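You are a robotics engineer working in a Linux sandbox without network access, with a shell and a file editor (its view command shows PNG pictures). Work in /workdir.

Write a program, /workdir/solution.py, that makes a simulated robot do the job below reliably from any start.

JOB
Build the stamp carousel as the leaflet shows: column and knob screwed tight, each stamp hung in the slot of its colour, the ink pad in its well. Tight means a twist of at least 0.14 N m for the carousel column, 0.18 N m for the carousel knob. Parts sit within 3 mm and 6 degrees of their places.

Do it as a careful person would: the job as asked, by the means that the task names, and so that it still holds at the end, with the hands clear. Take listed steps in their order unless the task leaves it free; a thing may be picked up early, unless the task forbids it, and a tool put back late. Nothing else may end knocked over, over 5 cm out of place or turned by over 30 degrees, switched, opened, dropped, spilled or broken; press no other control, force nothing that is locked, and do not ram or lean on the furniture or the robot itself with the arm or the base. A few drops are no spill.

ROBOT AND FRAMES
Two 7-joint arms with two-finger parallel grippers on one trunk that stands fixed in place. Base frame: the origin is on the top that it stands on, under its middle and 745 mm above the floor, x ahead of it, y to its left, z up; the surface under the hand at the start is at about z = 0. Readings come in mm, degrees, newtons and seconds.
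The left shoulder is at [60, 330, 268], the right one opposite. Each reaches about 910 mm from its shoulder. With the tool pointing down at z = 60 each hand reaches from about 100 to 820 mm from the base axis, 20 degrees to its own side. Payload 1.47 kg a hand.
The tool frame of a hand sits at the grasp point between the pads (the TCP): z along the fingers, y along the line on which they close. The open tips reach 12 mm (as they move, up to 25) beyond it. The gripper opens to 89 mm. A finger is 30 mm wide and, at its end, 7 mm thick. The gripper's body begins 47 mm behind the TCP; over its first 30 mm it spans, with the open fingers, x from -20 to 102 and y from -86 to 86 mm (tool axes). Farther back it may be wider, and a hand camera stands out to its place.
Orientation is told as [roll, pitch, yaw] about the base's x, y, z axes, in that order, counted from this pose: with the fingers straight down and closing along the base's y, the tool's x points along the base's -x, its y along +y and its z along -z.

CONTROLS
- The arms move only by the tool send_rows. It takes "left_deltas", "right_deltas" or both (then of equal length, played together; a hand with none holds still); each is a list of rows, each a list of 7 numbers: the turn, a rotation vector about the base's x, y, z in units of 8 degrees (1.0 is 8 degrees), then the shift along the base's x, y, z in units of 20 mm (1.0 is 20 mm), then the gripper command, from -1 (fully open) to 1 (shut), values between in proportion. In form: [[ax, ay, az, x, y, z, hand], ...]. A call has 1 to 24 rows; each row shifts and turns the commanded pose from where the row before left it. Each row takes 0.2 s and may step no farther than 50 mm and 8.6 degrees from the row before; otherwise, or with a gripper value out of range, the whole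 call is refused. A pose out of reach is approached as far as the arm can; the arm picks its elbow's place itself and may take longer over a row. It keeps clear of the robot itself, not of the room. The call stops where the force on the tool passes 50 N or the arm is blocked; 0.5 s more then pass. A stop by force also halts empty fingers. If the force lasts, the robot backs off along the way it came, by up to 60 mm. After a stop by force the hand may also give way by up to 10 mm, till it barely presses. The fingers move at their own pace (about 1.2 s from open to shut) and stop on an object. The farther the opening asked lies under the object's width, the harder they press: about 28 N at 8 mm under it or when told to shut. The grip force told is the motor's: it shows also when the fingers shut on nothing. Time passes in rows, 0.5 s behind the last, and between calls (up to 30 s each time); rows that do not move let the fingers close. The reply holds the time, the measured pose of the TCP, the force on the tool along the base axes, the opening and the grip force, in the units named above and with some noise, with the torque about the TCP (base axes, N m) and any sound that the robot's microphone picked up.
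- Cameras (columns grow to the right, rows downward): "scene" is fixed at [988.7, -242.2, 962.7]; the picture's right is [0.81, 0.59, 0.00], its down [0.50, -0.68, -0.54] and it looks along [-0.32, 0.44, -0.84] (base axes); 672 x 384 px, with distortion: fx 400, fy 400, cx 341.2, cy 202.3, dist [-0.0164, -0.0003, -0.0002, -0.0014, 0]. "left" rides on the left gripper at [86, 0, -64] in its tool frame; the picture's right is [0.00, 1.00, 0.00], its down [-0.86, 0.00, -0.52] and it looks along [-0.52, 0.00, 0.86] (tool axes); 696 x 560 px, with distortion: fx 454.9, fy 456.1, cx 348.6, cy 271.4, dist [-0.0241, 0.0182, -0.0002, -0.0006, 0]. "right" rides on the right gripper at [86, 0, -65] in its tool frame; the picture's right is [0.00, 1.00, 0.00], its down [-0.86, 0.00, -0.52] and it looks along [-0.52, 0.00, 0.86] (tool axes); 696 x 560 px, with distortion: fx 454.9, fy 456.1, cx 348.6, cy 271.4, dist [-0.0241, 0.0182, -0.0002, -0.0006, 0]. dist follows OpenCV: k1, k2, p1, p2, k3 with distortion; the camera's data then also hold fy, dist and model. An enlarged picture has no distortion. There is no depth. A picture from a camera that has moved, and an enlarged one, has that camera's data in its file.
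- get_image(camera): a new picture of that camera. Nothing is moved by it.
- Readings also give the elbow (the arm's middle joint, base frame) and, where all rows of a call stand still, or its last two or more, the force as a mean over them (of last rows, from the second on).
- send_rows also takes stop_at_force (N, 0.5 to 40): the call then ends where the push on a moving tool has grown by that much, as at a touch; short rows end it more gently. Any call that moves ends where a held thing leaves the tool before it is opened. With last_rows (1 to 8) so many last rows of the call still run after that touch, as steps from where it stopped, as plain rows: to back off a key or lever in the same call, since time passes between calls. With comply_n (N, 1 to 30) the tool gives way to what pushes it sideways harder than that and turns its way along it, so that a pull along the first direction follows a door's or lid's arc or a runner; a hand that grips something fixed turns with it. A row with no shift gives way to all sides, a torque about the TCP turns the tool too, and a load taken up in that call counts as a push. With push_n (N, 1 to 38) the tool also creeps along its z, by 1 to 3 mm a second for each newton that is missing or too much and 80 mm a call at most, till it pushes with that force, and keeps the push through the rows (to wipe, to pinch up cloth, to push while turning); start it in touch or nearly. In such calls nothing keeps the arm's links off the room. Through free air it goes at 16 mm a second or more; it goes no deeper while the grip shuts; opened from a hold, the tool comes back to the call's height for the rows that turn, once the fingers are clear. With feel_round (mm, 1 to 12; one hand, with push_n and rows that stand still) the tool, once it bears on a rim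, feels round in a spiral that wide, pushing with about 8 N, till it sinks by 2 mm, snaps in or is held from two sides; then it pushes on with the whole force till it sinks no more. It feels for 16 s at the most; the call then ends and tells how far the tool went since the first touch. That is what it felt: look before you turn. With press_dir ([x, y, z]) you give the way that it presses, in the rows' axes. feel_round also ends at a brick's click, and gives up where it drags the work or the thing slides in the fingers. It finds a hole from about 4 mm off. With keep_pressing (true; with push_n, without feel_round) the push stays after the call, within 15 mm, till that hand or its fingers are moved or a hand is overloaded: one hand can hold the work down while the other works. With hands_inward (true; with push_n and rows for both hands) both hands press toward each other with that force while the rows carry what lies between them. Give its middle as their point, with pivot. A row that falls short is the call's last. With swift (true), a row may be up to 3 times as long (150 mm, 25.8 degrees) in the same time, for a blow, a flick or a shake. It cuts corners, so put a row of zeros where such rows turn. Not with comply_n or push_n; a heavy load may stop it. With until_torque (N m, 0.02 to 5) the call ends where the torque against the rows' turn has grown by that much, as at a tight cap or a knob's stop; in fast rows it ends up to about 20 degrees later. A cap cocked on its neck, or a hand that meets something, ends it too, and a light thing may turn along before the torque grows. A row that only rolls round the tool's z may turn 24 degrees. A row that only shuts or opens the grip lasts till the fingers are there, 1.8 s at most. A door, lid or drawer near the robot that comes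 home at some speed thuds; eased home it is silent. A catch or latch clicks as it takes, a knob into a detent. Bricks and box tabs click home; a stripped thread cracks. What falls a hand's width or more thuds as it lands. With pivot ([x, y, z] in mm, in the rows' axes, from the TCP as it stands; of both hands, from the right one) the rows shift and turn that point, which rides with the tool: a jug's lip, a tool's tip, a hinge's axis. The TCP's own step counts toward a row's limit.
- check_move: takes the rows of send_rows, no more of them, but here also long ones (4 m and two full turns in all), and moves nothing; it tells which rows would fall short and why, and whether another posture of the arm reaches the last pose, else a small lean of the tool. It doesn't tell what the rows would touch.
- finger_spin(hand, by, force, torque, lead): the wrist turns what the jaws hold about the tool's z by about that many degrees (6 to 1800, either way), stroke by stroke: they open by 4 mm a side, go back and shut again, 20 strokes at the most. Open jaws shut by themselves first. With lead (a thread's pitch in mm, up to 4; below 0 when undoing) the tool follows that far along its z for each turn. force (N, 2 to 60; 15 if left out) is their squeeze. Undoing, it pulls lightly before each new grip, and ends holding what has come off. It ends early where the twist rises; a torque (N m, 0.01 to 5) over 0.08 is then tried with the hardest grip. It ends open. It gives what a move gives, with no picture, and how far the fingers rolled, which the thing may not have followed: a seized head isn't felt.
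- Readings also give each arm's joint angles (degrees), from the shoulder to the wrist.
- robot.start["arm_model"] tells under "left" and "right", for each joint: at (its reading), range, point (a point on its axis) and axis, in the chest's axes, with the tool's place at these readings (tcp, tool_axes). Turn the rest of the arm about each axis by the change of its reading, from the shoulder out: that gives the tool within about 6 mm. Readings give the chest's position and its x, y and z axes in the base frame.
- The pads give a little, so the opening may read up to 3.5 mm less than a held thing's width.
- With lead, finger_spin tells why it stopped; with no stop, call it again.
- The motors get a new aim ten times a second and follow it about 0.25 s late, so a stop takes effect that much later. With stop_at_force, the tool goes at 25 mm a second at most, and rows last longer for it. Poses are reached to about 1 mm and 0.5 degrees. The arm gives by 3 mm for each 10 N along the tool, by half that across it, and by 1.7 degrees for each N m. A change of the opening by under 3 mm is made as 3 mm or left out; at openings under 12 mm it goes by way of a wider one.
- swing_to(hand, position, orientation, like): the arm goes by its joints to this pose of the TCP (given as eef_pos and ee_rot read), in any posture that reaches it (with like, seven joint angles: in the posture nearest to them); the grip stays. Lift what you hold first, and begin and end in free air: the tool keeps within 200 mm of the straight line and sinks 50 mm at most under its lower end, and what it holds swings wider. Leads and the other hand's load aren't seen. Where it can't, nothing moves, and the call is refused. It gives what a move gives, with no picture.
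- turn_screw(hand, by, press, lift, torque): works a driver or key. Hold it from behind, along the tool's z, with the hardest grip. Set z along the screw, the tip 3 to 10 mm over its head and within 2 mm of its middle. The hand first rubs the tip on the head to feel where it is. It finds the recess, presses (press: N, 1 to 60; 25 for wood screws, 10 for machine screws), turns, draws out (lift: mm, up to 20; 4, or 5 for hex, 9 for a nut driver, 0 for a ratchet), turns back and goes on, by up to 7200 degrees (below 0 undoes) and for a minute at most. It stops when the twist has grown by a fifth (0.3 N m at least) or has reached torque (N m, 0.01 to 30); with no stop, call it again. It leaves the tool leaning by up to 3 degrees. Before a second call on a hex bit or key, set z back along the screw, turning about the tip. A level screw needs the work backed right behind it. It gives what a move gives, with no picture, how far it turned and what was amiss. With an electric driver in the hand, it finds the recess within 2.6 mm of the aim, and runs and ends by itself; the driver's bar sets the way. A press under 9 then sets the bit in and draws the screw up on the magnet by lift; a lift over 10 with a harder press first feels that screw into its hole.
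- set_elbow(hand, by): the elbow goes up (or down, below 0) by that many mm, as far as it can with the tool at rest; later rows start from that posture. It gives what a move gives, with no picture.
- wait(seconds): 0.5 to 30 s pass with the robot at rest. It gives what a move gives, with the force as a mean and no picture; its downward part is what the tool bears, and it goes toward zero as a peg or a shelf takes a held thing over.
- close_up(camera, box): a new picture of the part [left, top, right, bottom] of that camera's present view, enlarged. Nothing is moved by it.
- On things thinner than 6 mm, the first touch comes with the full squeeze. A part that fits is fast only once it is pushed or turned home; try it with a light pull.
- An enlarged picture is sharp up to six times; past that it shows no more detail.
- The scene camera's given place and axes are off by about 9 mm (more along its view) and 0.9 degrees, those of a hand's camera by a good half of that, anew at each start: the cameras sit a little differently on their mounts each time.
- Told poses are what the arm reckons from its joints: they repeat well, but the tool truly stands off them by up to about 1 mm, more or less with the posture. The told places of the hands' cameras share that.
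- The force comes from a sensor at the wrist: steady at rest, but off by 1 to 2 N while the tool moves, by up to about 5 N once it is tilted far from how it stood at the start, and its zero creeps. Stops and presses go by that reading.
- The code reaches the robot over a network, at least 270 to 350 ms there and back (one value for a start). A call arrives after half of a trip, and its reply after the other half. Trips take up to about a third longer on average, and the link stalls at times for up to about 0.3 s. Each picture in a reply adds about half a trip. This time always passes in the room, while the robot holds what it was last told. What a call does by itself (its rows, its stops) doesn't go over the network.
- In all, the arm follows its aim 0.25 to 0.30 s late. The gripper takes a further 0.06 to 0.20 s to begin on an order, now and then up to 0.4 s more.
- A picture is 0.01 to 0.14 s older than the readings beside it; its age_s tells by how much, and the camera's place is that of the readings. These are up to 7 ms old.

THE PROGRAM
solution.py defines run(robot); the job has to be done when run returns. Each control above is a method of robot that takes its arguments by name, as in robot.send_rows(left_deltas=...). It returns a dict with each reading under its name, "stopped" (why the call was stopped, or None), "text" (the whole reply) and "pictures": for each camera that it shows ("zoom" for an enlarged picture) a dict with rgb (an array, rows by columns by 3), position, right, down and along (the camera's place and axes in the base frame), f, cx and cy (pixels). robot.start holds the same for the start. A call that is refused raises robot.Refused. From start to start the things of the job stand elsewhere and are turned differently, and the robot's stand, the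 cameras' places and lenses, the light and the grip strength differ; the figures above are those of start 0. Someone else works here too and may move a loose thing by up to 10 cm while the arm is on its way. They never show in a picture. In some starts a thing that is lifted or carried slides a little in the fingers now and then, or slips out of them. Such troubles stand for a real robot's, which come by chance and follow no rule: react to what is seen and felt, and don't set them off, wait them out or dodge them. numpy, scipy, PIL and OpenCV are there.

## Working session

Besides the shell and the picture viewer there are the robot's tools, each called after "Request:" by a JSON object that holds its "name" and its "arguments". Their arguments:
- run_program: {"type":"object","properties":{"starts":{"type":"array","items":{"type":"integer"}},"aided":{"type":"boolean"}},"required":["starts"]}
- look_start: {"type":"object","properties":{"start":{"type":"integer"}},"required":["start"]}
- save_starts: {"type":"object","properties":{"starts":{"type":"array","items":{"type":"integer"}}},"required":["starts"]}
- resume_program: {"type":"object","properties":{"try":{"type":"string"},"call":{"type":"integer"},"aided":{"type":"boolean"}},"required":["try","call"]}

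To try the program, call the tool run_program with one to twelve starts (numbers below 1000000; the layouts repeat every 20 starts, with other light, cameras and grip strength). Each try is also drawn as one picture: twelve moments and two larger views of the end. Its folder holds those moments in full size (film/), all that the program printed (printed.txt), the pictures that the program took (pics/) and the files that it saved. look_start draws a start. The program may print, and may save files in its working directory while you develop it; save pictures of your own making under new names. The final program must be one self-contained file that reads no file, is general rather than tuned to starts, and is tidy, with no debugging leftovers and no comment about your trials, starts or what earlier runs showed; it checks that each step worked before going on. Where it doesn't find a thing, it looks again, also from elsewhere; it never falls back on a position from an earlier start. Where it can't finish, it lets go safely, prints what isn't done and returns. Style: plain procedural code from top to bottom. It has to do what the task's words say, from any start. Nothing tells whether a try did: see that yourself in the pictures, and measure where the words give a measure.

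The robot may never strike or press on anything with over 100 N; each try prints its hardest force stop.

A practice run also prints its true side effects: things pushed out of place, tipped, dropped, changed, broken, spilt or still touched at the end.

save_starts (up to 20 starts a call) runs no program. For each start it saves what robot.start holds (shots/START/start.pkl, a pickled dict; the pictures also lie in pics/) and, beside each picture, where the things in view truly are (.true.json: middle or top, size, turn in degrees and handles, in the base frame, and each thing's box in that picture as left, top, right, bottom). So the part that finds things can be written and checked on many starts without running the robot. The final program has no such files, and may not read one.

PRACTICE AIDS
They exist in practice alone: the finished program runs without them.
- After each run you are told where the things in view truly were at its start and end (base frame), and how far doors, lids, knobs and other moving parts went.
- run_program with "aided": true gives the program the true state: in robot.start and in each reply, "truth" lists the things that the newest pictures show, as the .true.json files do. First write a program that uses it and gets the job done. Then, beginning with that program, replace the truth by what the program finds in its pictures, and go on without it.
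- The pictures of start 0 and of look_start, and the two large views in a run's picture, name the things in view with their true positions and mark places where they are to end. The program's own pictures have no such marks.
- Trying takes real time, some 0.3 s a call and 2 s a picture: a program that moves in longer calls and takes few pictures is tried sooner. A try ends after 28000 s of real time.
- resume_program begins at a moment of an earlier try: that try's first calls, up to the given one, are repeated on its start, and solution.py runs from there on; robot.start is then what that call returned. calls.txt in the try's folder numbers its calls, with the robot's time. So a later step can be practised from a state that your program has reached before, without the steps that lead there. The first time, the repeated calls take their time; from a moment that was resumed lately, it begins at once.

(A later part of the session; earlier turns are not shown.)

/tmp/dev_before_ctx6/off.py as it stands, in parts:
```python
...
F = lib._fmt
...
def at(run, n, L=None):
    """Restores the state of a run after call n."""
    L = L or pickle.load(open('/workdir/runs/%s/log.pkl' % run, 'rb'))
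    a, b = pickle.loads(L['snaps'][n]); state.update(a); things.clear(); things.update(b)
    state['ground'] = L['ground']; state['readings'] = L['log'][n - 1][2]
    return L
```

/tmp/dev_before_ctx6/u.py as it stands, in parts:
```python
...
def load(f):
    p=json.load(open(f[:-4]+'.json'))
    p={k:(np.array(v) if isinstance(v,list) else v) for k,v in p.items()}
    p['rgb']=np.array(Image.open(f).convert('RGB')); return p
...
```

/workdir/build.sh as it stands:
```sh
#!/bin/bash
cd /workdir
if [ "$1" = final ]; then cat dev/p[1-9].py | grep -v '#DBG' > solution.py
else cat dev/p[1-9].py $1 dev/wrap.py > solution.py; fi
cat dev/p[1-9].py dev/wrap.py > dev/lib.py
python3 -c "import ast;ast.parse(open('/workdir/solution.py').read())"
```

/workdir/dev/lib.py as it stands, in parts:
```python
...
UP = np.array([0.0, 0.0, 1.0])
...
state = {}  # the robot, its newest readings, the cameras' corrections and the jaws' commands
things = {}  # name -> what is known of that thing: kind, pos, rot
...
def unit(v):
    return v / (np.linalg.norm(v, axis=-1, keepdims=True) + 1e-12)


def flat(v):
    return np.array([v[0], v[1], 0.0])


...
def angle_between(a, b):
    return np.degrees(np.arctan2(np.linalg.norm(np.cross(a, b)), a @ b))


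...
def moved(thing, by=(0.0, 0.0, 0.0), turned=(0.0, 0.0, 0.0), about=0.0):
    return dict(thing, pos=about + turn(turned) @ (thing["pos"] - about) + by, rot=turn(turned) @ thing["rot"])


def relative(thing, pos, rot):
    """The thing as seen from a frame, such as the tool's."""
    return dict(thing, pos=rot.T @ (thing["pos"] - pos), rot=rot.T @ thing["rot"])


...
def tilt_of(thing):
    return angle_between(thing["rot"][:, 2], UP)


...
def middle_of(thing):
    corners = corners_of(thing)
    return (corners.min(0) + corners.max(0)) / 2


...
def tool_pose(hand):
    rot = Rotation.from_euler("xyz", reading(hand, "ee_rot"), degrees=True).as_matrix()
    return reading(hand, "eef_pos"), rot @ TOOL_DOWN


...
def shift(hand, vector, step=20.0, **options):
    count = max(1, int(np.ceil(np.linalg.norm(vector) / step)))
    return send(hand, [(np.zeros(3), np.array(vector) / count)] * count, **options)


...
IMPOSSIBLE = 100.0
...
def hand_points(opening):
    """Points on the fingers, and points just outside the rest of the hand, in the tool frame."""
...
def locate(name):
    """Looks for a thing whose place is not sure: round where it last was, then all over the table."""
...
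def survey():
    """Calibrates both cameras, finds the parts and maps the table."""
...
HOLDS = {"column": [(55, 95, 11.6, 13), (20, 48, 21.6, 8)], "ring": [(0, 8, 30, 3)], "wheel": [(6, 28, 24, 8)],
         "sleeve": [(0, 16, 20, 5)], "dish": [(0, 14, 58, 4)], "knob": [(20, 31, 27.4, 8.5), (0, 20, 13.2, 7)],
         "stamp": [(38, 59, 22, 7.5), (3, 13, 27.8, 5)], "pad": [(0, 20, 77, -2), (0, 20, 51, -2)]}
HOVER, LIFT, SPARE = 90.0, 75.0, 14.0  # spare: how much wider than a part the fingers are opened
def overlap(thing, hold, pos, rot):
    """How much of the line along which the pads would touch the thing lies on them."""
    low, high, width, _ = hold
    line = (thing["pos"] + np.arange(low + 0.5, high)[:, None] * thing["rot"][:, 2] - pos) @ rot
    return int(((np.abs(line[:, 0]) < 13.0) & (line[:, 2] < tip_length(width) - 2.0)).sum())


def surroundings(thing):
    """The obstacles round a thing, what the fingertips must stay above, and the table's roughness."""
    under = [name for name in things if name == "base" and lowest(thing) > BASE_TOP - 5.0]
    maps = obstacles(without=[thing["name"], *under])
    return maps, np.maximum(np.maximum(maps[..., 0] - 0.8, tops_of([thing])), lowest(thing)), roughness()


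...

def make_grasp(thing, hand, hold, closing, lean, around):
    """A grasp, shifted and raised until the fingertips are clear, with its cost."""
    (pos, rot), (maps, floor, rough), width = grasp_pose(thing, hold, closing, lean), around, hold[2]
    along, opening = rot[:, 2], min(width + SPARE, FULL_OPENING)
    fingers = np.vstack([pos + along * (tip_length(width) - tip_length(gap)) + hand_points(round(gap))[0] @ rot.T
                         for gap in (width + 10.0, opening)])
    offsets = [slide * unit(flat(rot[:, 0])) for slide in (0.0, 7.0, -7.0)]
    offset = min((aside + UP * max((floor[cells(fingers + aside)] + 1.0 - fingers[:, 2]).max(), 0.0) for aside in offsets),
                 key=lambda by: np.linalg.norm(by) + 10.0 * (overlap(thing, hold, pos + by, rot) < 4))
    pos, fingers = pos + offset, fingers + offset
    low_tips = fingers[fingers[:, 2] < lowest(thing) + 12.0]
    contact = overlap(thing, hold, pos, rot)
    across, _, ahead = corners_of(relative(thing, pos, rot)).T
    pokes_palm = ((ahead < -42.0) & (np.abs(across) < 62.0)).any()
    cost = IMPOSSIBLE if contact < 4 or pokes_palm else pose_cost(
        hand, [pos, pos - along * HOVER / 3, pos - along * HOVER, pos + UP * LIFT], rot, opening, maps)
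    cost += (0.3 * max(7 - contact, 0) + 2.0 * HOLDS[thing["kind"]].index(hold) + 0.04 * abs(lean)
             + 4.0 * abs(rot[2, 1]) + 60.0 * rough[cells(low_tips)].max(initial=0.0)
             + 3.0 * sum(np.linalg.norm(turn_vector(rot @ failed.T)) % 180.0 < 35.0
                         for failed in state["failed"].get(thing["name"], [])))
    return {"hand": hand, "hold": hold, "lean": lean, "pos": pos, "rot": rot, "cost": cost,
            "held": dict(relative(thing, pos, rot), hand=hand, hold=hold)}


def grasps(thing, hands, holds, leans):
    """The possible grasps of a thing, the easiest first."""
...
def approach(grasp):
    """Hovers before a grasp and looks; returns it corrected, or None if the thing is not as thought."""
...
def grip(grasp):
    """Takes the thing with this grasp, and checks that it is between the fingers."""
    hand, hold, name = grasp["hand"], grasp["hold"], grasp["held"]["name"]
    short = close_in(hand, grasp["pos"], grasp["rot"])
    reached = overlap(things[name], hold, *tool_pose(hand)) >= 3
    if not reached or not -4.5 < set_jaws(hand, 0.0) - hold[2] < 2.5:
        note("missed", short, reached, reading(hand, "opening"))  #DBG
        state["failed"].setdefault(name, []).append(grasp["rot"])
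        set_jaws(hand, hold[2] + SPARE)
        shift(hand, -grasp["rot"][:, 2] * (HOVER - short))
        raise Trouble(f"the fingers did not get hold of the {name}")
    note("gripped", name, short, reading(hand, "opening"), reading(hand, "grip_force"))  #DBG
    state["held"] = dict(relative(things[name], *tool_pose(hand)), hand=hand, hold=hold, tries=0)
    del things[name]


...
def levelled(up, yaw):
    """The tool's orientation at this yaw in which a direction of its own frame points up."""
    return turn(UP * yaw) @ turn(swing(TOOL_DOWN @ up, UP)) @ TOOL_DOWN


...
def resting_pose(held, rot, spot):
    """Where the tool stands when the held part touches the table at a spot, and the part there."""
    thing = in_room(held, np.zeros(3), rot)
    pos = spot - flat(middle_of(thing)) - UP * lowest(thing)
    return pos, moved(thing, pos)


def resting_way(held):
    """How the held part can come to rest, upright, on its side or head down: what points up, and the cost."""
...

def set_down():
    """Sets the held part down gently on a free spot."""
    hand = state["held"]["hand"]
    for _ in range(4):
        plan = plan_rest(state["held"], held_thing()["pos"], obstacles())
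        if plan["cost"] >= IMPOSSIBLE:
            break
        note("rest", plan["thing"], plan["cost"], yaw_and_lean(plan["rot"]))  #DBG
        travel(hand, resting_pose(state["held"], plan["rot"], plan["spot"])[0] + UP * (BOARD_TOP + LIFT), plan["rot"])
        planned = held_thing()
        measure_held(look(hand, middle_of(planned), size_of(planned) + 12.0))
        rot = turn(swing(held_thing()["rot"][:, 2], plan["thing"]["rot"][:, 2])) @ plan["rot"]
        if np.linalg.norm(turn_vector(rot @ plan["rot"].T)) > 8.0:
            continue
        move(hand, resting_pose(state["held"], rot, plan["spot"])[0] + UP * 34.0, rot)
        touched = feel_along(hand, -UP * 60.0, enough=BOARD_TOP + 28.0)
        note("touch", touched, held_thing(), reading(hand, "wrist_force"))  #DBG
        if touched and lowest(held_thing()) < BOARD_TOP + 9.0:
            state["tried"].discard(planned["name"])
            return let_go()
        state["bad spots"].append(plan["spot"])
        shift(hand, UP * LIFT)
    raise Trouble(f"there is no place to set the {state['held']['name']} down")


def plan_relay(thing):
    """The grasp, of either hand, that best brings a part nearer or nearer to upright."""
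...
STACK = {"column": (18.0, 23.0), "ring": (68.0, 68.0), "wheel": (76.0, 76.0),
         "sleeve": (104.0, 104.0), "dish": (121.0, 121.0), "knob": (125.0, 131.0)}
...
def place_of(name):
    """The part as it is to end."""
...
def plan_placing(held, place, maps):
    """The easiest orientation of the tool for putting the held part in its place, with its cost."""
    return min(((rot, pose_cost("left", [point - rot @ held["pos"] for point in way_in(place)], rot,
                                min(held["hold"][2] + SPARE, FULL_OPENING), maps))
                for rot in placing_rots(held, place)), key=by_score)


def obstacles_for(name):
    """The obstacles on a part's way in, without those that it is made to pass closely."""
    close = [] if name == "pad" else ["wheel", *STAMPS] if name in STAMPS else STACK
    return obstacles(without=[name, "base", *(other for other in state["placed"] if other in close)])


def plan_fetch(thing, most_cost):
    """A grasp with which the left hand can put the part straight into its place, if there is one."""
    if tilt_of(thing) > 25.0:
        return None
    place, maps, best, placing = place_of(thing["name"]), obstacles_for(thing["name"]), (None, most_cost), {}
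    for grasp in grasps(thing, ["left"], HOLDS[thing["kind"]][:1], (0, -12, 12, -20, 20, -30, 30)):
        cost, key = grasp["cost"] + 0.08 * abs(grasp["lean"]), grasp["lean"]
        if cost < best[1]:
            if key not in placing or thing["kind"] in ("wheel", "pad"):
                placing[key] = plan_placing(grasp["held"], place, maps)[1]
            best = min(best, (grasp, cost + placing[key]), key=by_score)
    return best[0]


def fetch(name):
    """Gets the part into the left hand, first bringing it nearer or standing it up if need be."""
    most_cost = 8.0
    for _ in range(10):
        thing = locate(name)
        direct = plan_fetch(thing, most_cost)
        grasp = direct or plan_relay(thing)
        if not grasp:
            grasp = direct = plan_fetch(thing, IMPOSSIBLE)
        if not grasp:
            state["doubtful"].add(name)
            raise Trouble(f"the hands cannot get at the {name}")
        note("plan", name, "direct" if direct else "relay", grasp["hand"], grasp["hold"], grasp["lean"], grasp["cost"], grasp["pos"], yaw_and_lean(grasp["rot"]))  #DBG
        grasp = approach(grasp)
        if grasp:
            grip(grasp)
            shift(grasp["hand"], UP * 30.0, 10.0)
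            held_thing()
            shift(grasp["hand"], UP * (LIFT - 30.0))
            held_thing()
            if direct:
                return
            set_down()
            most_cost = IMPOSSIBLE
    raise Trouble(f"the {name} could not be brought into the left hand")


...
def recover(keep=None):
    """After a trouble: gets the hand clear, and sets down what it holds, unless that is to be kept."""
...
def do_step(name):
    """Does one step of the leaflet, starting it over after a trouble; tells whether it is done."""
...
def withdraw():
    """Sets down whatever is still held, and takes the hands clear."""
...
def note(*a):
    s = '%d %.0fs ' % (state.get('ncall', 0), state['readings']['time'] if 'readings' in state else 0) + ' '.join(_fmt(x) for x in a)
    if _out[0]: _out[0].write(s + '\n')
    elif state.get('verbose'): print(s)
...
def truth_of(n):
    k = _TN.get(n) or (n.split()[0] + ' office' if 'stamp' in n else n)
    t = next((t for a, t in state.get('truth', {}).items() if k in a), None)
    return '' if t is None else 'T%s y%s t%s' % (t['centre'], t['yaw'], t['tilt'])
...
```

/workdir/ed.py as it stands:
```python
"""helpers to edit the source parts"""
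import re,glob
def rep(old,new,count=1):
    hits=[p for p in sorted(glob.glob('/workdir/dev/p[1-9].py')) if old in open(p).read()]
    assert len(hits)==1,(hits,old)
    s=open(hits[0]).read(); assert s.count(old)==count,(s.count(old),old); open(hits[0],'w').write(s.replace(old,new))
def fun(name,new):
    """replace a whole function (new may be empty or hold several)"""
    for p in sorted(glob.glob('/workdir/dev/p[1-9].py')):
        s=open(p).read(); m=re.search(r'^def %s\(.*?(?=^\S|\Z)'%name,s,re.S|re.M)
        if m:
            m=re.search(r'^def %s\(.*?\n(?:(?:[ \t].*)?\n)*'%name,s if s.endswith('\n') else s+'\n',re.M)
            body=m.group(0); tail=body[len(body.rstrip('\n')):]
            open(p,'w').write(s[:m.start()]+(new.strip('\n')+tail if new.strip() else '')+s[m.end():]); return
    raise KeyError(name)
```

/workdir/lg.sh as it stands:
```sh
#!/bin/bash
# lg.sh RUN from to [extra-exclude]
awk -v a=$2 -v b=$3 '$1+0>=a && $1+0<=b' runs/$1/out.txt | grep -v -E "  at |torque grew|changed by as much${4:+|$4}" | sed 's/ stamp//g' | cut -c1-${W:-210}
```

Request:
{"name": "run_program", "arguments": {"starts": [1,2,5,8,11,15], "aided": true}}

```text
start 1: the program ran to its end; ended at 735 s after 289 calls; force stops 0; side effects: none; picture: runs/024_start1/film.png
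truly, at the start (base frame, mm): stamp carousel base middle [551.0, 239.0, 16.0], turned -112.0 degrees; bearing ring middle [590.0, 20.0, 21.0], turned 0.0 degrees; red office stamp middle [647.0, 710.0, 30.0], turned -154.0 degrees; orange office stamp middle [580.0, 534.0, 38.0], turned 9.0 degrees; yellow office stamp middle [546.0, 467.0, 38.0], turned 179.0 degrees; green office stamp middle [648.0, 546.0, 38.0], turned -55.0 degrees; teal office stamp middle [442.0, 528.0, 38.0], turned -84.0 degrees; blue office stamp middle [558.0, 732.0, 13.0], turned 1.0 degrees; purple office stamp middle [591.0, 611.0, 38.0], turned 78.0 degrees; pink office stamp middle [744.0, 573.0, 13.0], turned 106.0 degrees; slotted wheel middle [484.0, -109.0, 22.0], turned 15.0 degrees; spacer sleeve middle [510.0, 20.0, 16.0], turned 0.0 degrees; clip dish middle [657.0, -47.0, 15.0], turned -173.0 degrees; blue ink pad tin middle [426.0, 652.0, 18.0], turned 153.0 degrees; carousel column middle [435.0, 20.0, 67.0], turned 0.0 degrees; carousel knob middle [715.0, -147.0, 16.0], turned -106.0 degrees
truly, at the end (base frame, mm): stamp carousel base middle [551.0, 239.0, 16.0], turned -112.0 degrees; bearing ring middle [590.0, 20.0, 21.0], turned 0.0 degrees; red office stamp middle [647.0, 710.0, 30.0], turned -154.0 degrees; orange office stamp middle [580.0, 534.0, 38.0], turned 9.0 degrees; yellow office stamp middle [546.0, 467.0, 38.0], turned 178.0 degrees; green office stamp middle [648.0, 546.0, 38.0], turned -56.0 degrees; blue office stamp middle [558.0, 732.0, 13.0], turned 1.0 degrees; purple office stamp middle [591.0, 611.0, 38.0], turned 78.0 degrees; pink office stamp middle [744.0, 573.0, 13.0], turned 106.0 degrees; slotted wheel middle [484.0, -109.0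, 22.0], turned 15.0 degrees; spacer sleeve middle [429.0, 646.0, 16.0], turned 22.0 degrees; clip dish middle [529.0, 632.0, 15.0], turned 128.0 degrees; blue ink pad tin middle [443.0, 767.0, 10.0], turned 20.0 degrees; carousel column middle [629.0, 461.0, 67.0], turned 125.0 degrees; carousel knob middle [679.0, 157.0, 16.0], turned -31.0 degrees; carousel parts board middle [540.0, -65.0, 10.0], turned 90.0 degrees
dish ok 0
pad ok 0
column ok 0
sleeve ok 0
knob ok 0

start 2: the program ran to its end; ended at 652 s after 298 calls; force stops 0; side effects: none; picture: runs/024_start2/film.png
truly, at the start (base frame, mm): stamp carousel base middle [553.0, 268.0, 16.0], turned 10.0 degrees; bearing ring middle [590.0, 20.0, 21.0], turned 0.0 degrees; red office stamp middle [577.0, 532.0, 38.0], turned -155.0 degrees; orange office stamp middle [705.0, 608.0, 30.0], turned 177.0 degrees; yellow office stamp middle [749.0, 525.0, 13.0], turned -89.0 degrees; green office stamp middle [437.0, 592.0, 38.0], turned -56.0 degrees; teal office stamp middle [451.0, 466.0, 38.0], turned 59.0 degrees; blue office stamp middle [584.0, 483.0, 38.0], turned -172.0 degrees; purple office stamp middle [603.0, 726.0, 13.0], turned -167.0 degrees; pink office stamp middle [711.0, 690.0, 30.0], turned -21.0 degrees; slotted wheel middle [472.0, -103.0, 22.0], turned 100.0 degrees; spacer sleeve middle [587.0, -223.0, 8.0], turned 64.0 degrees; clip dish middle [701.0, -114.0, 13.0], turned -167.0 degrees; blue ink pad tin middle [487.0, 672.0, 18.0], turned 110.0 degrees; carousel column middle [435.0, 20.0, 67.0], turned 0.0 degrees; carousel knob middle [603.0, -101.0, 24.0], turned -169.0 degrees
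truly, at the end (base frame, mm): stamp carousel base middle [553.0, 268.0, 16.0], turned 10.0 degrees; bearing ring middle [590.0, 20.0, 21.0], turned 0.0 degrees; red office stamp middle [577.0, 532.0, 38.0], turned -155.0 degrees; orange office stamp middle [705.0, 608.0, 30.0], turned 177.0 degrees; yellow office stamp middle [749.0, 525.0, 13.0], turned -89.0 degrees; green office stamp middle [437.0, 592.0, 38.0], turned -56.0 degrees; teal office stamp middle [451.0, 466.0, 38.0], turned 59.0 degrees; blue office stamp middle [584.0, 483.0, 38.0], turned -172.0 degrees; purple office stamp middle [603.0, 726.0, 13.0], turned -167.0 degrees; pink office stamp middle [711.0, 690.0, 30.0], turned -21.0 degrees; slotted wheel middle [472.0, -103.0, 22.0], turned 100.0 degrees; spacer sleeve middle [649.0, 115.0, 8.0], turned 21.0 degrees; clip dish middle [529.0, 111.0, 7.0], turned -58.0 degrees; blue ink pad tin middle [600.0, 613.0, 18.0], turned 40.0 degrees; carousel column middle [534.0, -18.0, 67.0], turned 75.0 degrees; carousel knob middle [522.0, 107.0, 20.0], turned -179.0 degrees
dish ok 0
pad ok 0
column ok 0
sleeve ok 0
knob ok 0

start 5: the program ran to its end; ended at 626 s after 284 calls; force stops 0; side effects: none; picture: runs/024_start5/film.png
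truly, at the start (base frame, mm): stamp carousel base middle [512.0, 271.0, 16.0], turned -105.0 degrees; bearing ring middle [590.0, 20.0, 21.0], turned 0.0 degrees; red office stamp middle [712.0, 626.0, 30.0], turned -52.0 degrees; orange office stamp middle [539.0, 735.0, 13.0], turned 6.0 degrees; yellow office stamp middle [744.0, 570.0, 13.0], turned -105.0 degrees; green office stamp middle [483.0, 647.0, 38.0], turned -99.0 degrees; teal office stamp middle [598.0, 712.0, 30.0], turned 10.0 degrees; blue office stamp middle [470.0, 475.0, 38.0], turned -64.0 degrees; purple office stamp middle [416.0, 658.0, 38.0], turned 138.0 degrees; pink office stamp middle [598.0, 503.0, 38.0], turned 128.0 degrees; slotted wheel middle [492.0, -186.0, 22.0], turned 84.0 degrees; spacer sleeve middle [631.0, -43.0, 16.0], turned 42.0 degrees; clip dish middle [709.0, -149.0, 12.0], turned 29.0 degrees; blue ink pad tin middle [480.0, 555.0, 18.0], turned -164.0 degrees; carousel column middle [435.0, 20.0, 67.0], turned 0.0 degrees; carousel knob middle [718.0, -59.0, 16.0], turned 40.0 degrees
truly, at the end (base frame, mm): stamp carousel base middle [512.0, 271.0, 16.0], turned -105.0 degrees; bearing ring middle [590.0, 20.0, 21.0], turned 0.0 degrees; red office stamp middle [712.0, 626.0, 30.0], turned -52.0 degrees; orange office stamp middle [539.0, 735.0, 13.0], turned 6.0 degrees; yellow office stamp middle [744.0, 570.0, 13.0], turned -105.0 degrees; teal office stamp middle [598.0, 712.0, 30.0], turned 10.0 degrees; blue office stamp middle [470.0, 475.0, 38.0], turned -64.0 degrees; pink office stamp middle [598.0, 503.0, 38.0], turned 128.0 degrees; slotted wheel middle [492.0, -187.0, 22.0], turned 84.0 degrees; spacer sleeve middle [578.0, -70.0, 16.0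], turned -60.0 degrees; clip dish middle [510.0, -48.0, 15.0], turned -146.0 degrees; blue ink pad tin middle [572.0, 607.0, 18.0], turned 40.0 degrees; carousel column middle [433.0, -60.0, 67.0], turned 170.0 degrees; carousel knob middle [553.0, 511.0, 24.0], turned 95.0 degrees; stamp board middle [540.0, 555.0, 4.0], turned 90.0 degrees; grey felt basket middle [242.0, 675.0, 15.0], turned 90.0 degrees
dish ok 0
pad ok 0
column the fingers did not get hold of the column
column ok 1
sleeve ok 0
knob ok 0

start 8: the program ran to its end; ended at 1856 s after 891 calls; force stops 0; side effects: none; picture: runs/024_start8/film.png
truly, at the start (base frame, mm): stamp carousel base middle [615.0, 214.0, 16.0], turned -15.0 degrees; bearing ring middle [590.0, 20.0, 21.0], turned 0.0 degrees; red office stamp middle [512.0, 626.0, 38.0], turned -95.0 degrees; orange office stamp middle [626.0, 599.0, 38.0], turned -144.0 degrees; yellow office stamp middle [427.0, 490.0, 38.0], turned 14.0 degrees; green office stamp middle [636.0, 536.0, 38.0], turned -115.0 degrees; teal office stamp middle [412.0, 543.0, 38.0], turned 1.0 degrees; blue office stamp middle [520.0, 544.0, 38.0], turned -133.0 degrees; purple office stamp middle [733.0, 504.0, 13.0], turned 102.0 degrees; pink office stamp middle [528.0, 746.0, 13.0], turned -10.0 degrees; slotted wheel middle [475.0, -176.0, 22.0], turned -97.0 degrees; spacer sleeve middle [638.0, -29.0, 16.0], turned 72.0 degrees; clip dish middle [629.0, -86.0, 15.0], turned 91.0 degrees; blue ink pad tin middle [718.0, 633.0, 14.0], turned -164.0 degrees; carousel column middle [435.0, 20.0, 67.0], turned 0.0 degrees; carousel knob middle [686.0, -69.0, 24.0], turned 5.0 degrees
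truly, at the end (base frame, mm): stamp carousel base middle [615.0, 214.0, 16.0], turned -15.0 degrees; bearing ring middle [590.0, 20.0, 21.0], turned 0.0 degrees; red office stamp middle [512.0, 626.0, 38.0], turned -95.0 degrees; orange office stamp middle [626.0, 599.0, 38.0], turned -144.0 degrees; yellow office stamp middle [427.0, 490.0, 38.0], turned 14.0 degrees; green office stamp middle [636.0, 536.0, 38.0], turned -115.0 degrees; teal office stamp middle [412.0, 543.0, 38.0], turned 1.0 degrees; blue office stamp middle [520.0, 544.0, 38.0], turned -133.0 degrees; purple office stamp middle [733.0, 504.0, 13.0], turned 102.0 degrees; pink office stamp middle [528.0, 746.0, 13.0], turned -10.0 degrees; slotted wheel middle [475.0, -176.0, 22.0], turned -97.0 degrees; spacer sleeve middle [519.0, 94.0, 9.0], turned -11.0 degrees; clip dish middle [516.0, -42.0, 15.0], turned -59.0 degrees; blue ink pad tin middle [698.0, 372.0, 10.0], turned -140.0 degrees; carousel column middle [443.0, -40.0, 67.0], turned -86.0 degrees; carousel knob middle [579.0, -68.0, 24.0], turned 15.0 degrees
dish ok 0
pad ok 0
column ok 0
sleeve the sleeve could not be brought into the left hand
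sleeve the sleeve could not be brought into the left hand
sleeve the sleeve could not be brought into the left hand
sleeve the sleeve could not be brought into the left hand
knob ok 0

start 11: the program ran to its end; ended at 669 s after 288 calls; force stops 0; side effects: none; picture: runs/024_start11/film.png
truly, at the start (base frame, mm): stamp carousel base middle [596.0, 206.0, 16.0], turned -166.0 degrees; bearing ring middle [590.0, 20.0, 21.0], turned 0.0 degrees; red office stamp middle [576.0, 503.0, 38.0], turned 27.0 degrees; orange office stamp middle [749.0, 573.0, 13.0], turned 106.0 degrees; yellow office stamp middle [547.0, 713.0, 30.0], turned -31.0 degrees; green office stamp middle [513.0, 573.0, 38.0], turned -26.0 degrees; teal office stamp middle [401.0, 473.0, 38.0], turned 9.0 degrees; blue office stamp middle [452.0, 528.0, 38.0], turned -124.0 degrees; purple office stamp middle [587.0, 599.0, 38.0], turned -50.0 degrees; pink office stamp middle [523.0, 644.0, 38.0], turned -78.0 degrees; slotted wheel middle [477.0, -181.0, 22.0], turned -62.0 degrees; spacer sleeve middle [510.0, 20.0, 16.0], turned 0.0 degrees; clip dish middle [638.0, -130.0, 15.0], turned 166.0 degrees; blue ink pad tin middle [669.0, 705.0, 14.0], turned -81.0 degrees; carousel column middle [435.0, 20.0, 67.0], turned 0.0 degrees; carousel knob middle [676.0, -64.0, 24.0], turned -27.0 degrees
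truly, at the end (base frame, mm): stamp carousel base middle [596.0, 206.0, 16.0], turned -166.0 degrees; bearing ring middle [590.0, 20.0, 21.0], turned 0.0 degrees; red office stamp middle [576.0, 503.0, 38.0], turned 27.0 degrees; orange office stamp middle [749.0, 573.0, 13.0], turned 106.0 degrees; yellow office stamp middle [547.0, 713.0, 30.0], turned -31.0 degrees; green office stamp middle [513.0, 573.0, 38.0], turned -26.0 degrees; teal office stamp middle [401.0, 473.0, 38.0], turned 9.0 degrees; blue office stamp middle [452.0, 528.0, 38.0], turned -124.0 degrees; purple office stamp middle [587.0, 599.0, 38.0], turned -49.0 degrees; pink office stamp middle [523.0, 644.0, 38.0], turned -78.0 degrees; slotted wheel middle [477.0, -181.0, 22.0], turned -61.0 degrees; spacer sleeve middle [436.0, -57.0, 16.0], turned 90.0 degrees; clip dish middle [498.0, -46.0, 15.0], turned -125.0 degrees; blue ink pad tin middle [533.0, 361.0, 10.0], turned -60.0 degrees; carousel column middle [630.0, 472.0, 67.0], turned -114.0 degrees; carousel knob middle [558.0, -52.0, 24.0], turned 122.0 degrees
dish ok 0
pad ok 0
column ok 0
sleeve ok 0
knob ok 0

start 15: the program ran to its end; ended at 1866 s after 939 calls; force stops 0; side effects: none; picture: runs/024_start15/film.png
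truly, at the start (base frame, mm): stamp carousel base middle [617.0, 227.0, 16.0], turned -112.0 degrees; bearing ring middle [590.0, 20.0, 21.0], turned 0.0 degrees; red office stamp middle [711.0, 617.0, 30.0], turned -121.0 degrees; orange office stamp middle [700.0, 695.0, 30.0], turned -110.0 degrees; yellow office stamp middle [512.0, 663.0, 38.0], turned -145.0 degrees; green office stamp middle [666.0, 468.0, 38.0], turned 110.0 degrees; teal office stamp middle [500.0, 568.0, 38.0], turned -106.0 degrees; blue office stamp middle [585.0, 557.0, 38.0], turned 150.0 degrees; purple office stamp middle [712.0, 560.0, 30.0], turned 38.0 degrees; pink office stamp middle [416.0, 649.0, 38.0], turned 174.0 degrees; slotted wheel middle [489.0, -148.0, 22.0], turned 18.0 degrees; spacer sleeve middle [482.0, -8.0, 16.0], turned 179.0 degrees; clip dish middle [635.0, -120.0, 15.0], turned 79.0 degrees; blue ink pad tin middle [408.0, 580.0, 18.0], turned -92.0 degrees; carousel column middle [435.0, 20.0, 67.0], turned 0.0 degrees; carousel knob middle [714.0, -74.0, 16.0], turned -127.0 degrees
truly, at the end (base frame, mm): stamp carousel base middle [617.0, 227.0, 16.0], turned -112.0 degrees; bearing ring middle [590.0, 20.0, 21.0], turned 0.0 degrees; red office stamp middle [711.0, 617.0, 30.0], turned -121.0 degrees; orange office stamp middle [700.0, 695.0, 30.0], turned -110.0 degrees; yellow office stamp middle [512.0, 663.0, 38.0], turned -145.0 degrees; green office stamp middle [666.0, 468.0, 38.0], turned 110.0 degrees; teal office stamp middle [500.0, 568.0, 38.0], turned -106.0 degrees; blue office stamp middle [585.0, 557.0, 38.0], turned 150.0 degrees; purple office stamp middle [712.0, 560.0, 30.0], turned 38.0 degrees; pink office stamp middle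 [416.0, 649.0, 38.0], turned 174.0 degrees; slotted wheel middle [489.0, -148.0, 22.0], turned 18.0 degrees; spacer sleeve middle [568.0, 501.0, 17.0], turned 170.0 degrees; clip dish middle [621.0, -37.0, 15.0], turned 2.0 degrees; blue ink pad tin middle [444.0, 751.0, 10.0], turned -120.0 degrees; carousel column middle [533.0, -37.0, 67.0], turned -102.0 degrees; carousel knob middle [433.0, -53.0, 24.0], turned -177.0 degrees
dish ok 0
pad ok 0
column ok 0
sleeve the sleeve could not be brought into the left hand
sleeve the sleeve could not be brought into the left hand
sleeve the sleeve could not be brought into the left hand
sleeve the sleeve could not be brought into the left hand
knob ok 0
```

```bash
cd /workdir; for s in 1 2 5 8 11 15; do echo "== $s"; awk '/TUMBLED/{on=1; printf "\n%s %s: ", $1,$4} /RECOVERED/{on=0; printf " => %s", $NF} on&&/ plan /{printf "%s%s ", substr($5,1,1) substr($6,1,1), $11} on&&/ seen </{match($0,/ t[0-9.]+>/); a=substr($0,RSTART+2,RLENGTH-3); printf "(%.0f/%s) ", a, $(NF-1)} on&&/TROUBLE/{printf "TRBL "}' runs/024_start$s/out.txt | cut -c1-260; echo; done
```

```text
== 1

66 dish: dl12 (0/t0)  => t0
98 pad: dl0 (0/t0)  => t0
128 column: rr-35 (90/t90) dl0 (0/t0)  => t0
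208 sleeve: dl0 (0/t0)  => t0
274 knob: dl0 (0/t0)  => t0

== 2

82 dish: dl0 (0/t0)  => t0
118 pad: dl0 (0/t0)  => t0
149 column: rr-35 (90/t90) dl0 (0/t0)  => t0
235 sleeve: dl0 (0/t0)  => t0
282 knob: dl0 (0/t0)  => t0

== 5

80 dish: dl0 (0/t0)  => t0
129 pad: dl-12 (0/t0)  => t0
160 column: rl45 (90/t90) TRBL rl45 (92/t90) dl0 (0/t0)  => t0
218 sleeve: dl12 dl20 (0/t0)  => t0
268 knob: dl0 (0/t0)  => t0

== 8

68 dish: dl0 (0/t0)  => t0
132 pad: dl0 (0/t0)  => t0
161 column: rl55 (90/t90) dl0 (0/t0)  => t0
228 sleeve: rr0 (90/t90) rr0 (90/t90) rr0 (90/t90) rr0 (90/t90) rr0 (90/t90) rr0 (90/t90) rr0 (90/t90) rr0 (90/t90) rr0 (90/t90) rr0 (90/t90) TRBL rr0 (90/t90) rr0 (90/t90) rr0 (90/t90) rr0 (90/t90) rr0 (90/t90) rr0 (90/t90) rr0 (90/t90) rr0 (90/t90) rr0 (90/t
875 knob: dl0 (0/t0)  => t0

== 11

70 dish: dl0 (0/t0)  => t0
138 pad: dl0 (0/t0)  => t0
168 column: rr35 (90/t90) dl0 (0/t0)  => t0
221 sleeve: dl0 (0/t0)  => t0
272 knob: dl0 (0/t0)  => t0

== 15

61 dish: dl0 dl12 (0/t0)  => t0
160 pad: dl0 (0/t0)  => t0
189 column: rr35 (90/t90) dl0 (0/t0)  => t0
257 sleeve: rr0 (90/t90) rr0 (90/t90) rr0 (90/t90) rr0 (90/t90) rr0 (90/t90) rr0 (90/t90) rr0 (90/t90) rl0 (90/t90) rl0 (90/t90) rl0 (90/t90) TRBL rl0 (90/t90) rl0 (90/t90) rl0 (90/t90) rl0 (90/t90) rl0 (90/t90) rl0 (90/t90) rl0 (90/t90) rl0 (90/t90) rl0 (90/t
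923 knob: dl0 (0/t0)  => t0
```

```bash
cd /workdir && grep -h "DEV TROUBLE" runs/024*/out.txt | cut -c1-100; W=150 ./lg.sh 024_start11 36 72 "  way|found" | head -30; cd dev; cat > t27.py <<'E'
from off import *
for run,n in [('024_start8',228),('024_start15',257)]:
    L=pickle.load(open('/workdir/runs/%s/log.pkl'%run,'rb'))
    n=min(k for k in L['snaps'] if k>=n+6 and 'sleeve' in pickle.loads(L['snaps'][k])[1]); at(run,n,L); th=things['sleeve']; print(F(th))
    ar=surroundings(th)
    for lean in(-55,-45,-35,-25,0,25,35,45,55):
      for sg in (1,):
        g=make_grasp(th,'left',HOLDS['sleeve'][0],sg*np.cross(th['rot'][:,2],UP),lean,ar)
        print(lean,sg,F(g['cost']),overlap(th,g['hold'],g['pos'],g['rot']),F(g['held']['pos']),F(resting_way(g['held'])[1]))
E
python3 t27.py
```

```text
57 154s DEV TROUBLE dish dev: no tumble spot
88 213s DEV TROUBLE pad dev: no tumble spot
198 550s DEV TROUBLE sleeve dev: no tumble spot
263 682s DEV TROUBLE knob dev: no tumble spot
60 168s DEV TROUBLE dish dev: no tumble spot
128 316s DEV TROUBLE pad dev: no tumble spot
212 513s DEV TROUBLE sleeve dev: no tumble spot
262 611s DEV TROUBLE knob dev: no tumble spot
59 154s DEV TROUBLE dish the fingers did not get hold of the dish
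158 343s DEV TROUBLE pad dev: no tumble grasp
914 1816s DEV TROUBLE knob dev: no tumble spot
73 193s DEV TROUBLE dish dev: no tumble spot
116 268s DEV TROUBLE pad dev: no tumble grasp
225 504s DEV TROUBLE sleeve dev: no tumble spot
273 599s DEV TROUBLE knob dev: no tumble spot
71 191s DEV TROUBLE dish dev: no tumble spot
119 287s DEV TROUBLE pad dev: no tumble spot
216 492s DEV TROUBLE sleeve the fingers did not get hold of the sleeve
259 576s DEV TROUBLE knob dev: no tumble spot
58 162s DEV TROUBLE dish dev: no tumble spot
123 294s DEV TROUBLE pad dev: no tumble spot
865 1804s DEV TROUBLE knob dev: no tumble spot
39 121s seen <dish [637.6 -130.2 8.0] t0.0>-33 y5.9> 0.97 was <dish [637.4 -129.6 8.0] t0.0>11 y1.6> E[-0.4 -0.2 0.0] t0 y166.0
42 129s gripped dish 0.00 57.70 26.60
44 132s rest <dish [544.0 -56.0 0.0] t0.0>-100 y-64.2> 5.85 [80.00 [-19.6 3.5 0.0]]
46 137s held <dish [-2.0 0.1 25.9] t160.1>0 y-37.4> 0.89 was <dish [-3.1 0.4 27.3] t160.1>0 y-37.5> E[0.3 -0.3 1.6] t0 y96.0
48 143s touch 35.20 <dish [544.3 -55.9 9.6] t0.1>50 y-64.2> [-0.6 -0.3 1.1]
52 149s    >> set_elbow left hand out of reach, approached as far as the arm can: row 1
56 157s seen <dish [544.4 -56.3 8.0] t0.0>-161 y-64.2> 0.95 was <dish [544.3 -55.9 9.6] t0.1>50 y-64.2> E[-0.6 -0.3 0.0] t0 y96.0
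59 166s gripped dish 0.00 58.00 27.00
60 168s DEV TROUBLE dish dev: no tumble spot
62 172s rest <dish [548.0 -68.0 0.0] t0.0>-100 y165.7> 6.71 [80.00 [-34.5 6.2 0.0]]
65 180s held <dish [-12.8 -0.2 23.2] t145.1>-0 y93.4> 0.96 was <dish [-13.5 0.2 24.4] t145.0>0 y93.6> E[-0.2 0.2 1.4] t0 y-34.0
67 186s touch 35.80 <dish [548.9 -67.8 9.3] t0.4>-165 y165.4> [-0.4 -0.8 1.0]
70 190s TUMBLED dish
70 190s plan dish direct left [0 14 58 4] 0 0.64 [548.7 -67.9 34.0] [-150.00 [0.1 -0.4 0.0]]
71 192s    >> set_elbow left hand out of reach, approached as far as the arm can: row 1
<sleeve [539.7 31.9 18.0] t90.0>-66 y-155.6>
-55 1 105.15 0 [12.7 -0.0 27.1] 16.20
-45 1 104.50 2 [8.4 -0.0 26.8] 13.80
-35 1 104.38 0 [7.1 -0.0 28.9] 13.40
-25 1 104.30 0 [3.7 0.0 27.4] 13.00
0 1 7.02 14 [-1.0 -0.0 17.0] 12.00
25 1 102.73 8 [-10.1 -0.0 19.8] 13.00
35 1 110.47 9 [-10.3 -0.0 17.7] 13.40
45 1 10.54 9 [-11.1 -0.0 16.7] 13.80
55 1 10.57 10 [-11.4 -0.0 15.2] 16.20
<sleeve [445.4 -35.9 18.0] t90.0>98 y8.2>
-55 1 103.02 10 [2.2 -0.0 28.3] 4.78
-45 1 103.05 9 [-0.3 0.0 28.0] 13.80
-35 1 3.46 9 [-2.9 0.0 26.9] 13.40
-25 1 3.59 12 [-5.2 0.0 24.7] 13.00
0 1 3.95 16 [-8.0 0.0 17.0] 12.00
25 1 8.38 12 [-9.3 0.0 18.0] 13.00
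35 1 101.93 9 [-10.2 0.0 17.7] 13.40
45 1 102.33 9 [-11.0 0.0 16.7] 13.80
55 1 102.75 10 [-11.4 0.0 15.2] 16.20
```

```bash
cd /workdir && python3 - <<'E'
from ed import *
rep('''def make_grasp(thing, hand''','''def as_held(thing, hand, hold, pos, rot):
    """The thing in the tool's frame; of a plain tube, the end that faces the hand counts as its top."""
    if thing["kind"] in ("ring", "sleeve") and thing["rot"][:, 2] @ rot[:, 2] > 0.0:
        thing = moved(thing, turned=thing["rot"][:, 0] * 180.0, about=middle_of(thing))
    return dict(relative(thing, pos, rot), hand=hand, hold=hold, tries=0)


def make_grasp(thing, hand''')
rep('''"held": dict(relative(thing, pos, rot), hand=hand, hold=hold)}''','''"held": as_held(thing, hand, hold, pos, rot)}''')
rep('''dict(relative(things[name], *tool_pose(hand)), hand=hand, hold=hold, tries=0)''','''as_held(things[name], hand, hold, *tool_pose(hand))''')
fun('plan_fetch','''
def plan_fetch(thing, most_cost):
    """A grasp with which the left hand can put the part straight into its place, if there is one."""
    leans = (0, -12, 12, -20, 20, -30, 30)
    if tilt_of(thing) > 25.0:  # a lying sleeve is too short to be stood up on the table
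        leans = (-45, 45, -55, 55, -38, 38) if thing["kind"] == "sleeve" else ()
    place, maps, best, placing = place_of(thing["name"]), obstacles_for(thing["name"]), (None, most_cost), {}
    for grasp in grasps(thing, ["left"], HOLDS[thing["kind"]][:1], leans):
        cost, key = grasp["cost"] + 0.08 * abs(abs(grasp["lean"]) - abs(leans[0])), grasp["lean"]
        if cost < best[1]:
            if key not in placing or thing["kind"] in ("wheel", "pad", "sleeve"):
                placing[key] = plan_placing(grasp["held"], place, maps)[1]
            best = min(best, (grasp, cost + placing[key]), key=by_score)
    return best[0]
''')
rep('''    most_cost = 8.0
    for _ in range(10):
        thing = locate(name)
        direct = plan_fetch(thing, most_cost)
''','''    relays = 0
    for _ in range(10):
        thing = locate(name)
        direct = plan_fetch(thing, IMPOSSIBLE if relays else 8.0)
''')
rep('''            set_down()
            most_cost = IMPOSSIBLE
''','''            relays += 1
            if relays > 2:
                state["bad spots"].append(thing["pos"])
            set_down()
''')
rep('''    offsets = [slide * unit(flat(rot[:, 0])) for slide in (0.0, 7.0, -7.0)]''','''    offsets = [slide * unit(flat(rot[:, 0])) for slide in (0.0, 7.0, -7.0)]''')
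E
cat > dev/e30.py <<'E'

def tumble(name, tilt):
    """dev: brings the part to this tilt with the relay's own means"""
    global resting_way, raising_cost
    keep = resting_way, raising_cost
    def way(held):
        axis = held["rot"][:, 2]; side = unit(np.cross([0.0, 1.0, 0.0], axis)); side = -side * np.sign(side[2])
        if held["hold"] == HOLDS["pad"][1] and tilt == 90: return None, IMPOSSIBLE
        up = np.cos(np.radians(tilt)) * axis + np.sin(np.radians(tilt)) * side
        fingers = resting_pose(held, levelled(up, 0.0), np.zeros(3))[0] + hand_points(round(held["hold"][2]))[0] @ levelled(up, 0.0).T
        lean = angle_between(up, -UP)
        return (up, 0.1 * lean) if lean < 63 and fingers[:, 2].min() > -10 else (None, IMPOSSIBLE)
    def flipped_cost(thing, maps): return keep[1](moved(thing, turned=thing["rot"][:, 0] * 180.0, about=middle_of(thing)), maps)
    for attempt in range(4):
        thing = locate(name)
        if abs(tilt_of(thing) - tilt) < 15: return
        resting_way, raising_cost = way, flipped_cost
        try:
            grasp = plan_relay(thing)
            note("dev plan", name, tilt, grasp and (grasp["hand"], grasp["lean"], grasp["cost"]))
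            if grasp:
                grasp = approach(grasp)
                if grasp: grip(grasp); shift(grasp["hand"], UP * LIFT); set_down()
                continue
        except Trouble as trouble:
            note("DEV TROUBLE", name, trouble); resting_way, raising_cost = keep; recover(); continue
        finally: resting_way, raising_cost = keep
        if tilt_of(thing) > 45: return
        fetch(name); state["bad spots"].append(thing["pos"]); set_down()


def main():
    survey()
    for name, tilts in (("dish", (90, 180)), ("pad", (90, 180)), ("sleeve", (90,))):
        try:
            for tilt in tilts: tumble(name, tilt)
        except Trouble as trouble:
            note("DEV TROUBLE", name, trouble); recover()
        note("TUMBLED", name, things[name], truth_of(name)); print(name, round(tilt_of(things[name])))
        things[name] = moved(things[name], (40.0, 0.0, 0.0)); state["doubtful"].add(name); locate(name)
    for name in (*STACK, "pad"):
        if name == "knob": continue
        if not do_step(name): print(name, "failed"); recover()
    withdraw()
E
./build.sh dev/e30.py; cd dev; cat > t27.py <<'E'
from off import *
for run,n in [('024_start8',228),('024_start15',257),('024_start15',400)]:
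    L=pickle.load(open('/workdir/runs/%s/log.pkl'%run,'rb'))
    n=min(k for k in L['snaps'] if k>=n+6 and 'sleeve' in pickle.loads(L['snaps'][k])[1]); at(run,n,L); th=things['sleeve']
    g=plan_fetch(th,100); print(F(th), g and (g['lean'],g['cost'],F(g['held']),plan_placing(g['held'],place_of('sleeve'),obstacles_for('sleeve'))[1]))
E
python3 t27.py
```

```text
<sleeve [539.7 31.9 18.0] t90.0>-66 y-155.6> (45, np.float64(10.53564320688868), '<sleeve [0.3 0.0 28.0] t135.0>180 y175.8>', np.float64(0.006386487466276632))
<sleeve [445.4 -35.9 18.0] t90.0>98 y8.2> (45, np.float64(3.9571257666567483), '<sleeve [0.3 -0.0 28.0] t135.0>180 y-180.0>', np.float64(0.024758649332359453))
<sleeve [475.9 19.9 18.5] t89.7>100 y-172.1> (45, np.float64(3.796073073759323), '<sleeve [0.2 -0.0 28.1] t135.3>180 y169.9>', np.float64(0.02494671540981926))
```

```bash
cd /workdir && cat build.sh && wc -l dev/p*.py && cat dev/e30.py && ls tries 2>/dev/null | tail -5; ls
```

```text
#!/bin/bash
cd /workdir
if [ "$1" = final ]; then cat dev/p[1-9].py | grep -v '#DBG' > solution.py
else cat dev/p[1-9].py $1 dev/wrap.py > solution.py; fi
cat dev/p[1-9].py dev/wrap.py > dev/lib.py
python3 -c "import ast;ast.parse(open('/workdir/solution.py').read())"
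  303 dev/p1.py
  246 dev/p2.py
  340 dev/p3.py
  144 dev/p4.py
  374 dev/p5.py
  384 dev/p6.py
  125 dev/p9.py
 1916 total

def tumble(name, tilt):
    """dev: brings the part to this tilt with the relay's own means"""
    global resting_way, raising_cost
    keep = resting_way, raising_cost
    def way(held):
        axis = held["rot"][:, 2]; side = unit(np.cross([0.0, 1.0, 0.0], axis)); side = -side * np.sign(side[2])
        if held["hold"] == HOLDS["pad"][1] and tilt == 90: return None, IMPOSSIBLE
        up = np.cos(np.radians(tilt)) * axis + np.sin(np.radians(tilt)) * side
        fingers = resting_pose(held, levelled(up, 0.0), np.zeros(3))[0] + hand_points(round(held["hold"][2]))[0] @ levelled(up, 0.0).T
        lean = angle_between(up, -UP)
        return (up, 0.1 * lean) if lean < 63 and fingers[:, 2].min() > -10 else (None, IMPOSSIBLE)
    def flipped_cost(thing, maps): return keep[1](moved(thing, turned=thing["rot"][:, 0] * 180.0, about=middle_of(thing)), maps)
    for attempt in range(4):
        thing = locate(name)
        if abs(tilt_of(thing) - tilt) < 15: return
        resting_way, raising_cost = way, flipped_cost
        try:
            grasp = plan_relay(thing)
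            note("dev plan", name, tilt, grasp and (grasp["hand"], grasp["lean"], grasp["cost"]))
            if grasp:
                grasp = approach(grasp)
                if grasp: grip(grasp); shift(grasp["hand"], UP * LIFT); set_down()
                continue
        except Trouble as trouble:
            note("DEV TROUBLE", name, trouble); resting_way, raising_cost = keep; recover(); continue
        finally: resting_way, raising_cost = keep
        if tilt_of(thing) > 45: return
        fetch(name); state["bad spots"].append(thing["pos"]); set_down()


def main():
    survey()
    for name, tilts in (("dish", (90, 180)), ("pad", (90, 180)), ("sleeve", (90,))):
        try:
            for tilt in tilts: tumble(name, tilt)
        except Trouble as trouble:
            note("DEV TROUBLE", name, trouble); recover()
        note("TUMBLED", name, things[name], truth_of(name)); print(name, round(tilt_of(things[name])))
        things[name] = moved(things[name], (40.0, 0.0, 0.0)); state["doubtful"].add(name); locate(name)
    for name in (*STACK, "pad"):
        if name == "knob": continue
        if not do_step(name): print(name, "failed"); recover()
    withdraw()
build.sh
calls.py
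dev
ed.py
lg.sh
mont.py
pic.py
pics
runs
shots
sm.sh
snap.py
solution.py
start0
tr.py
v
```

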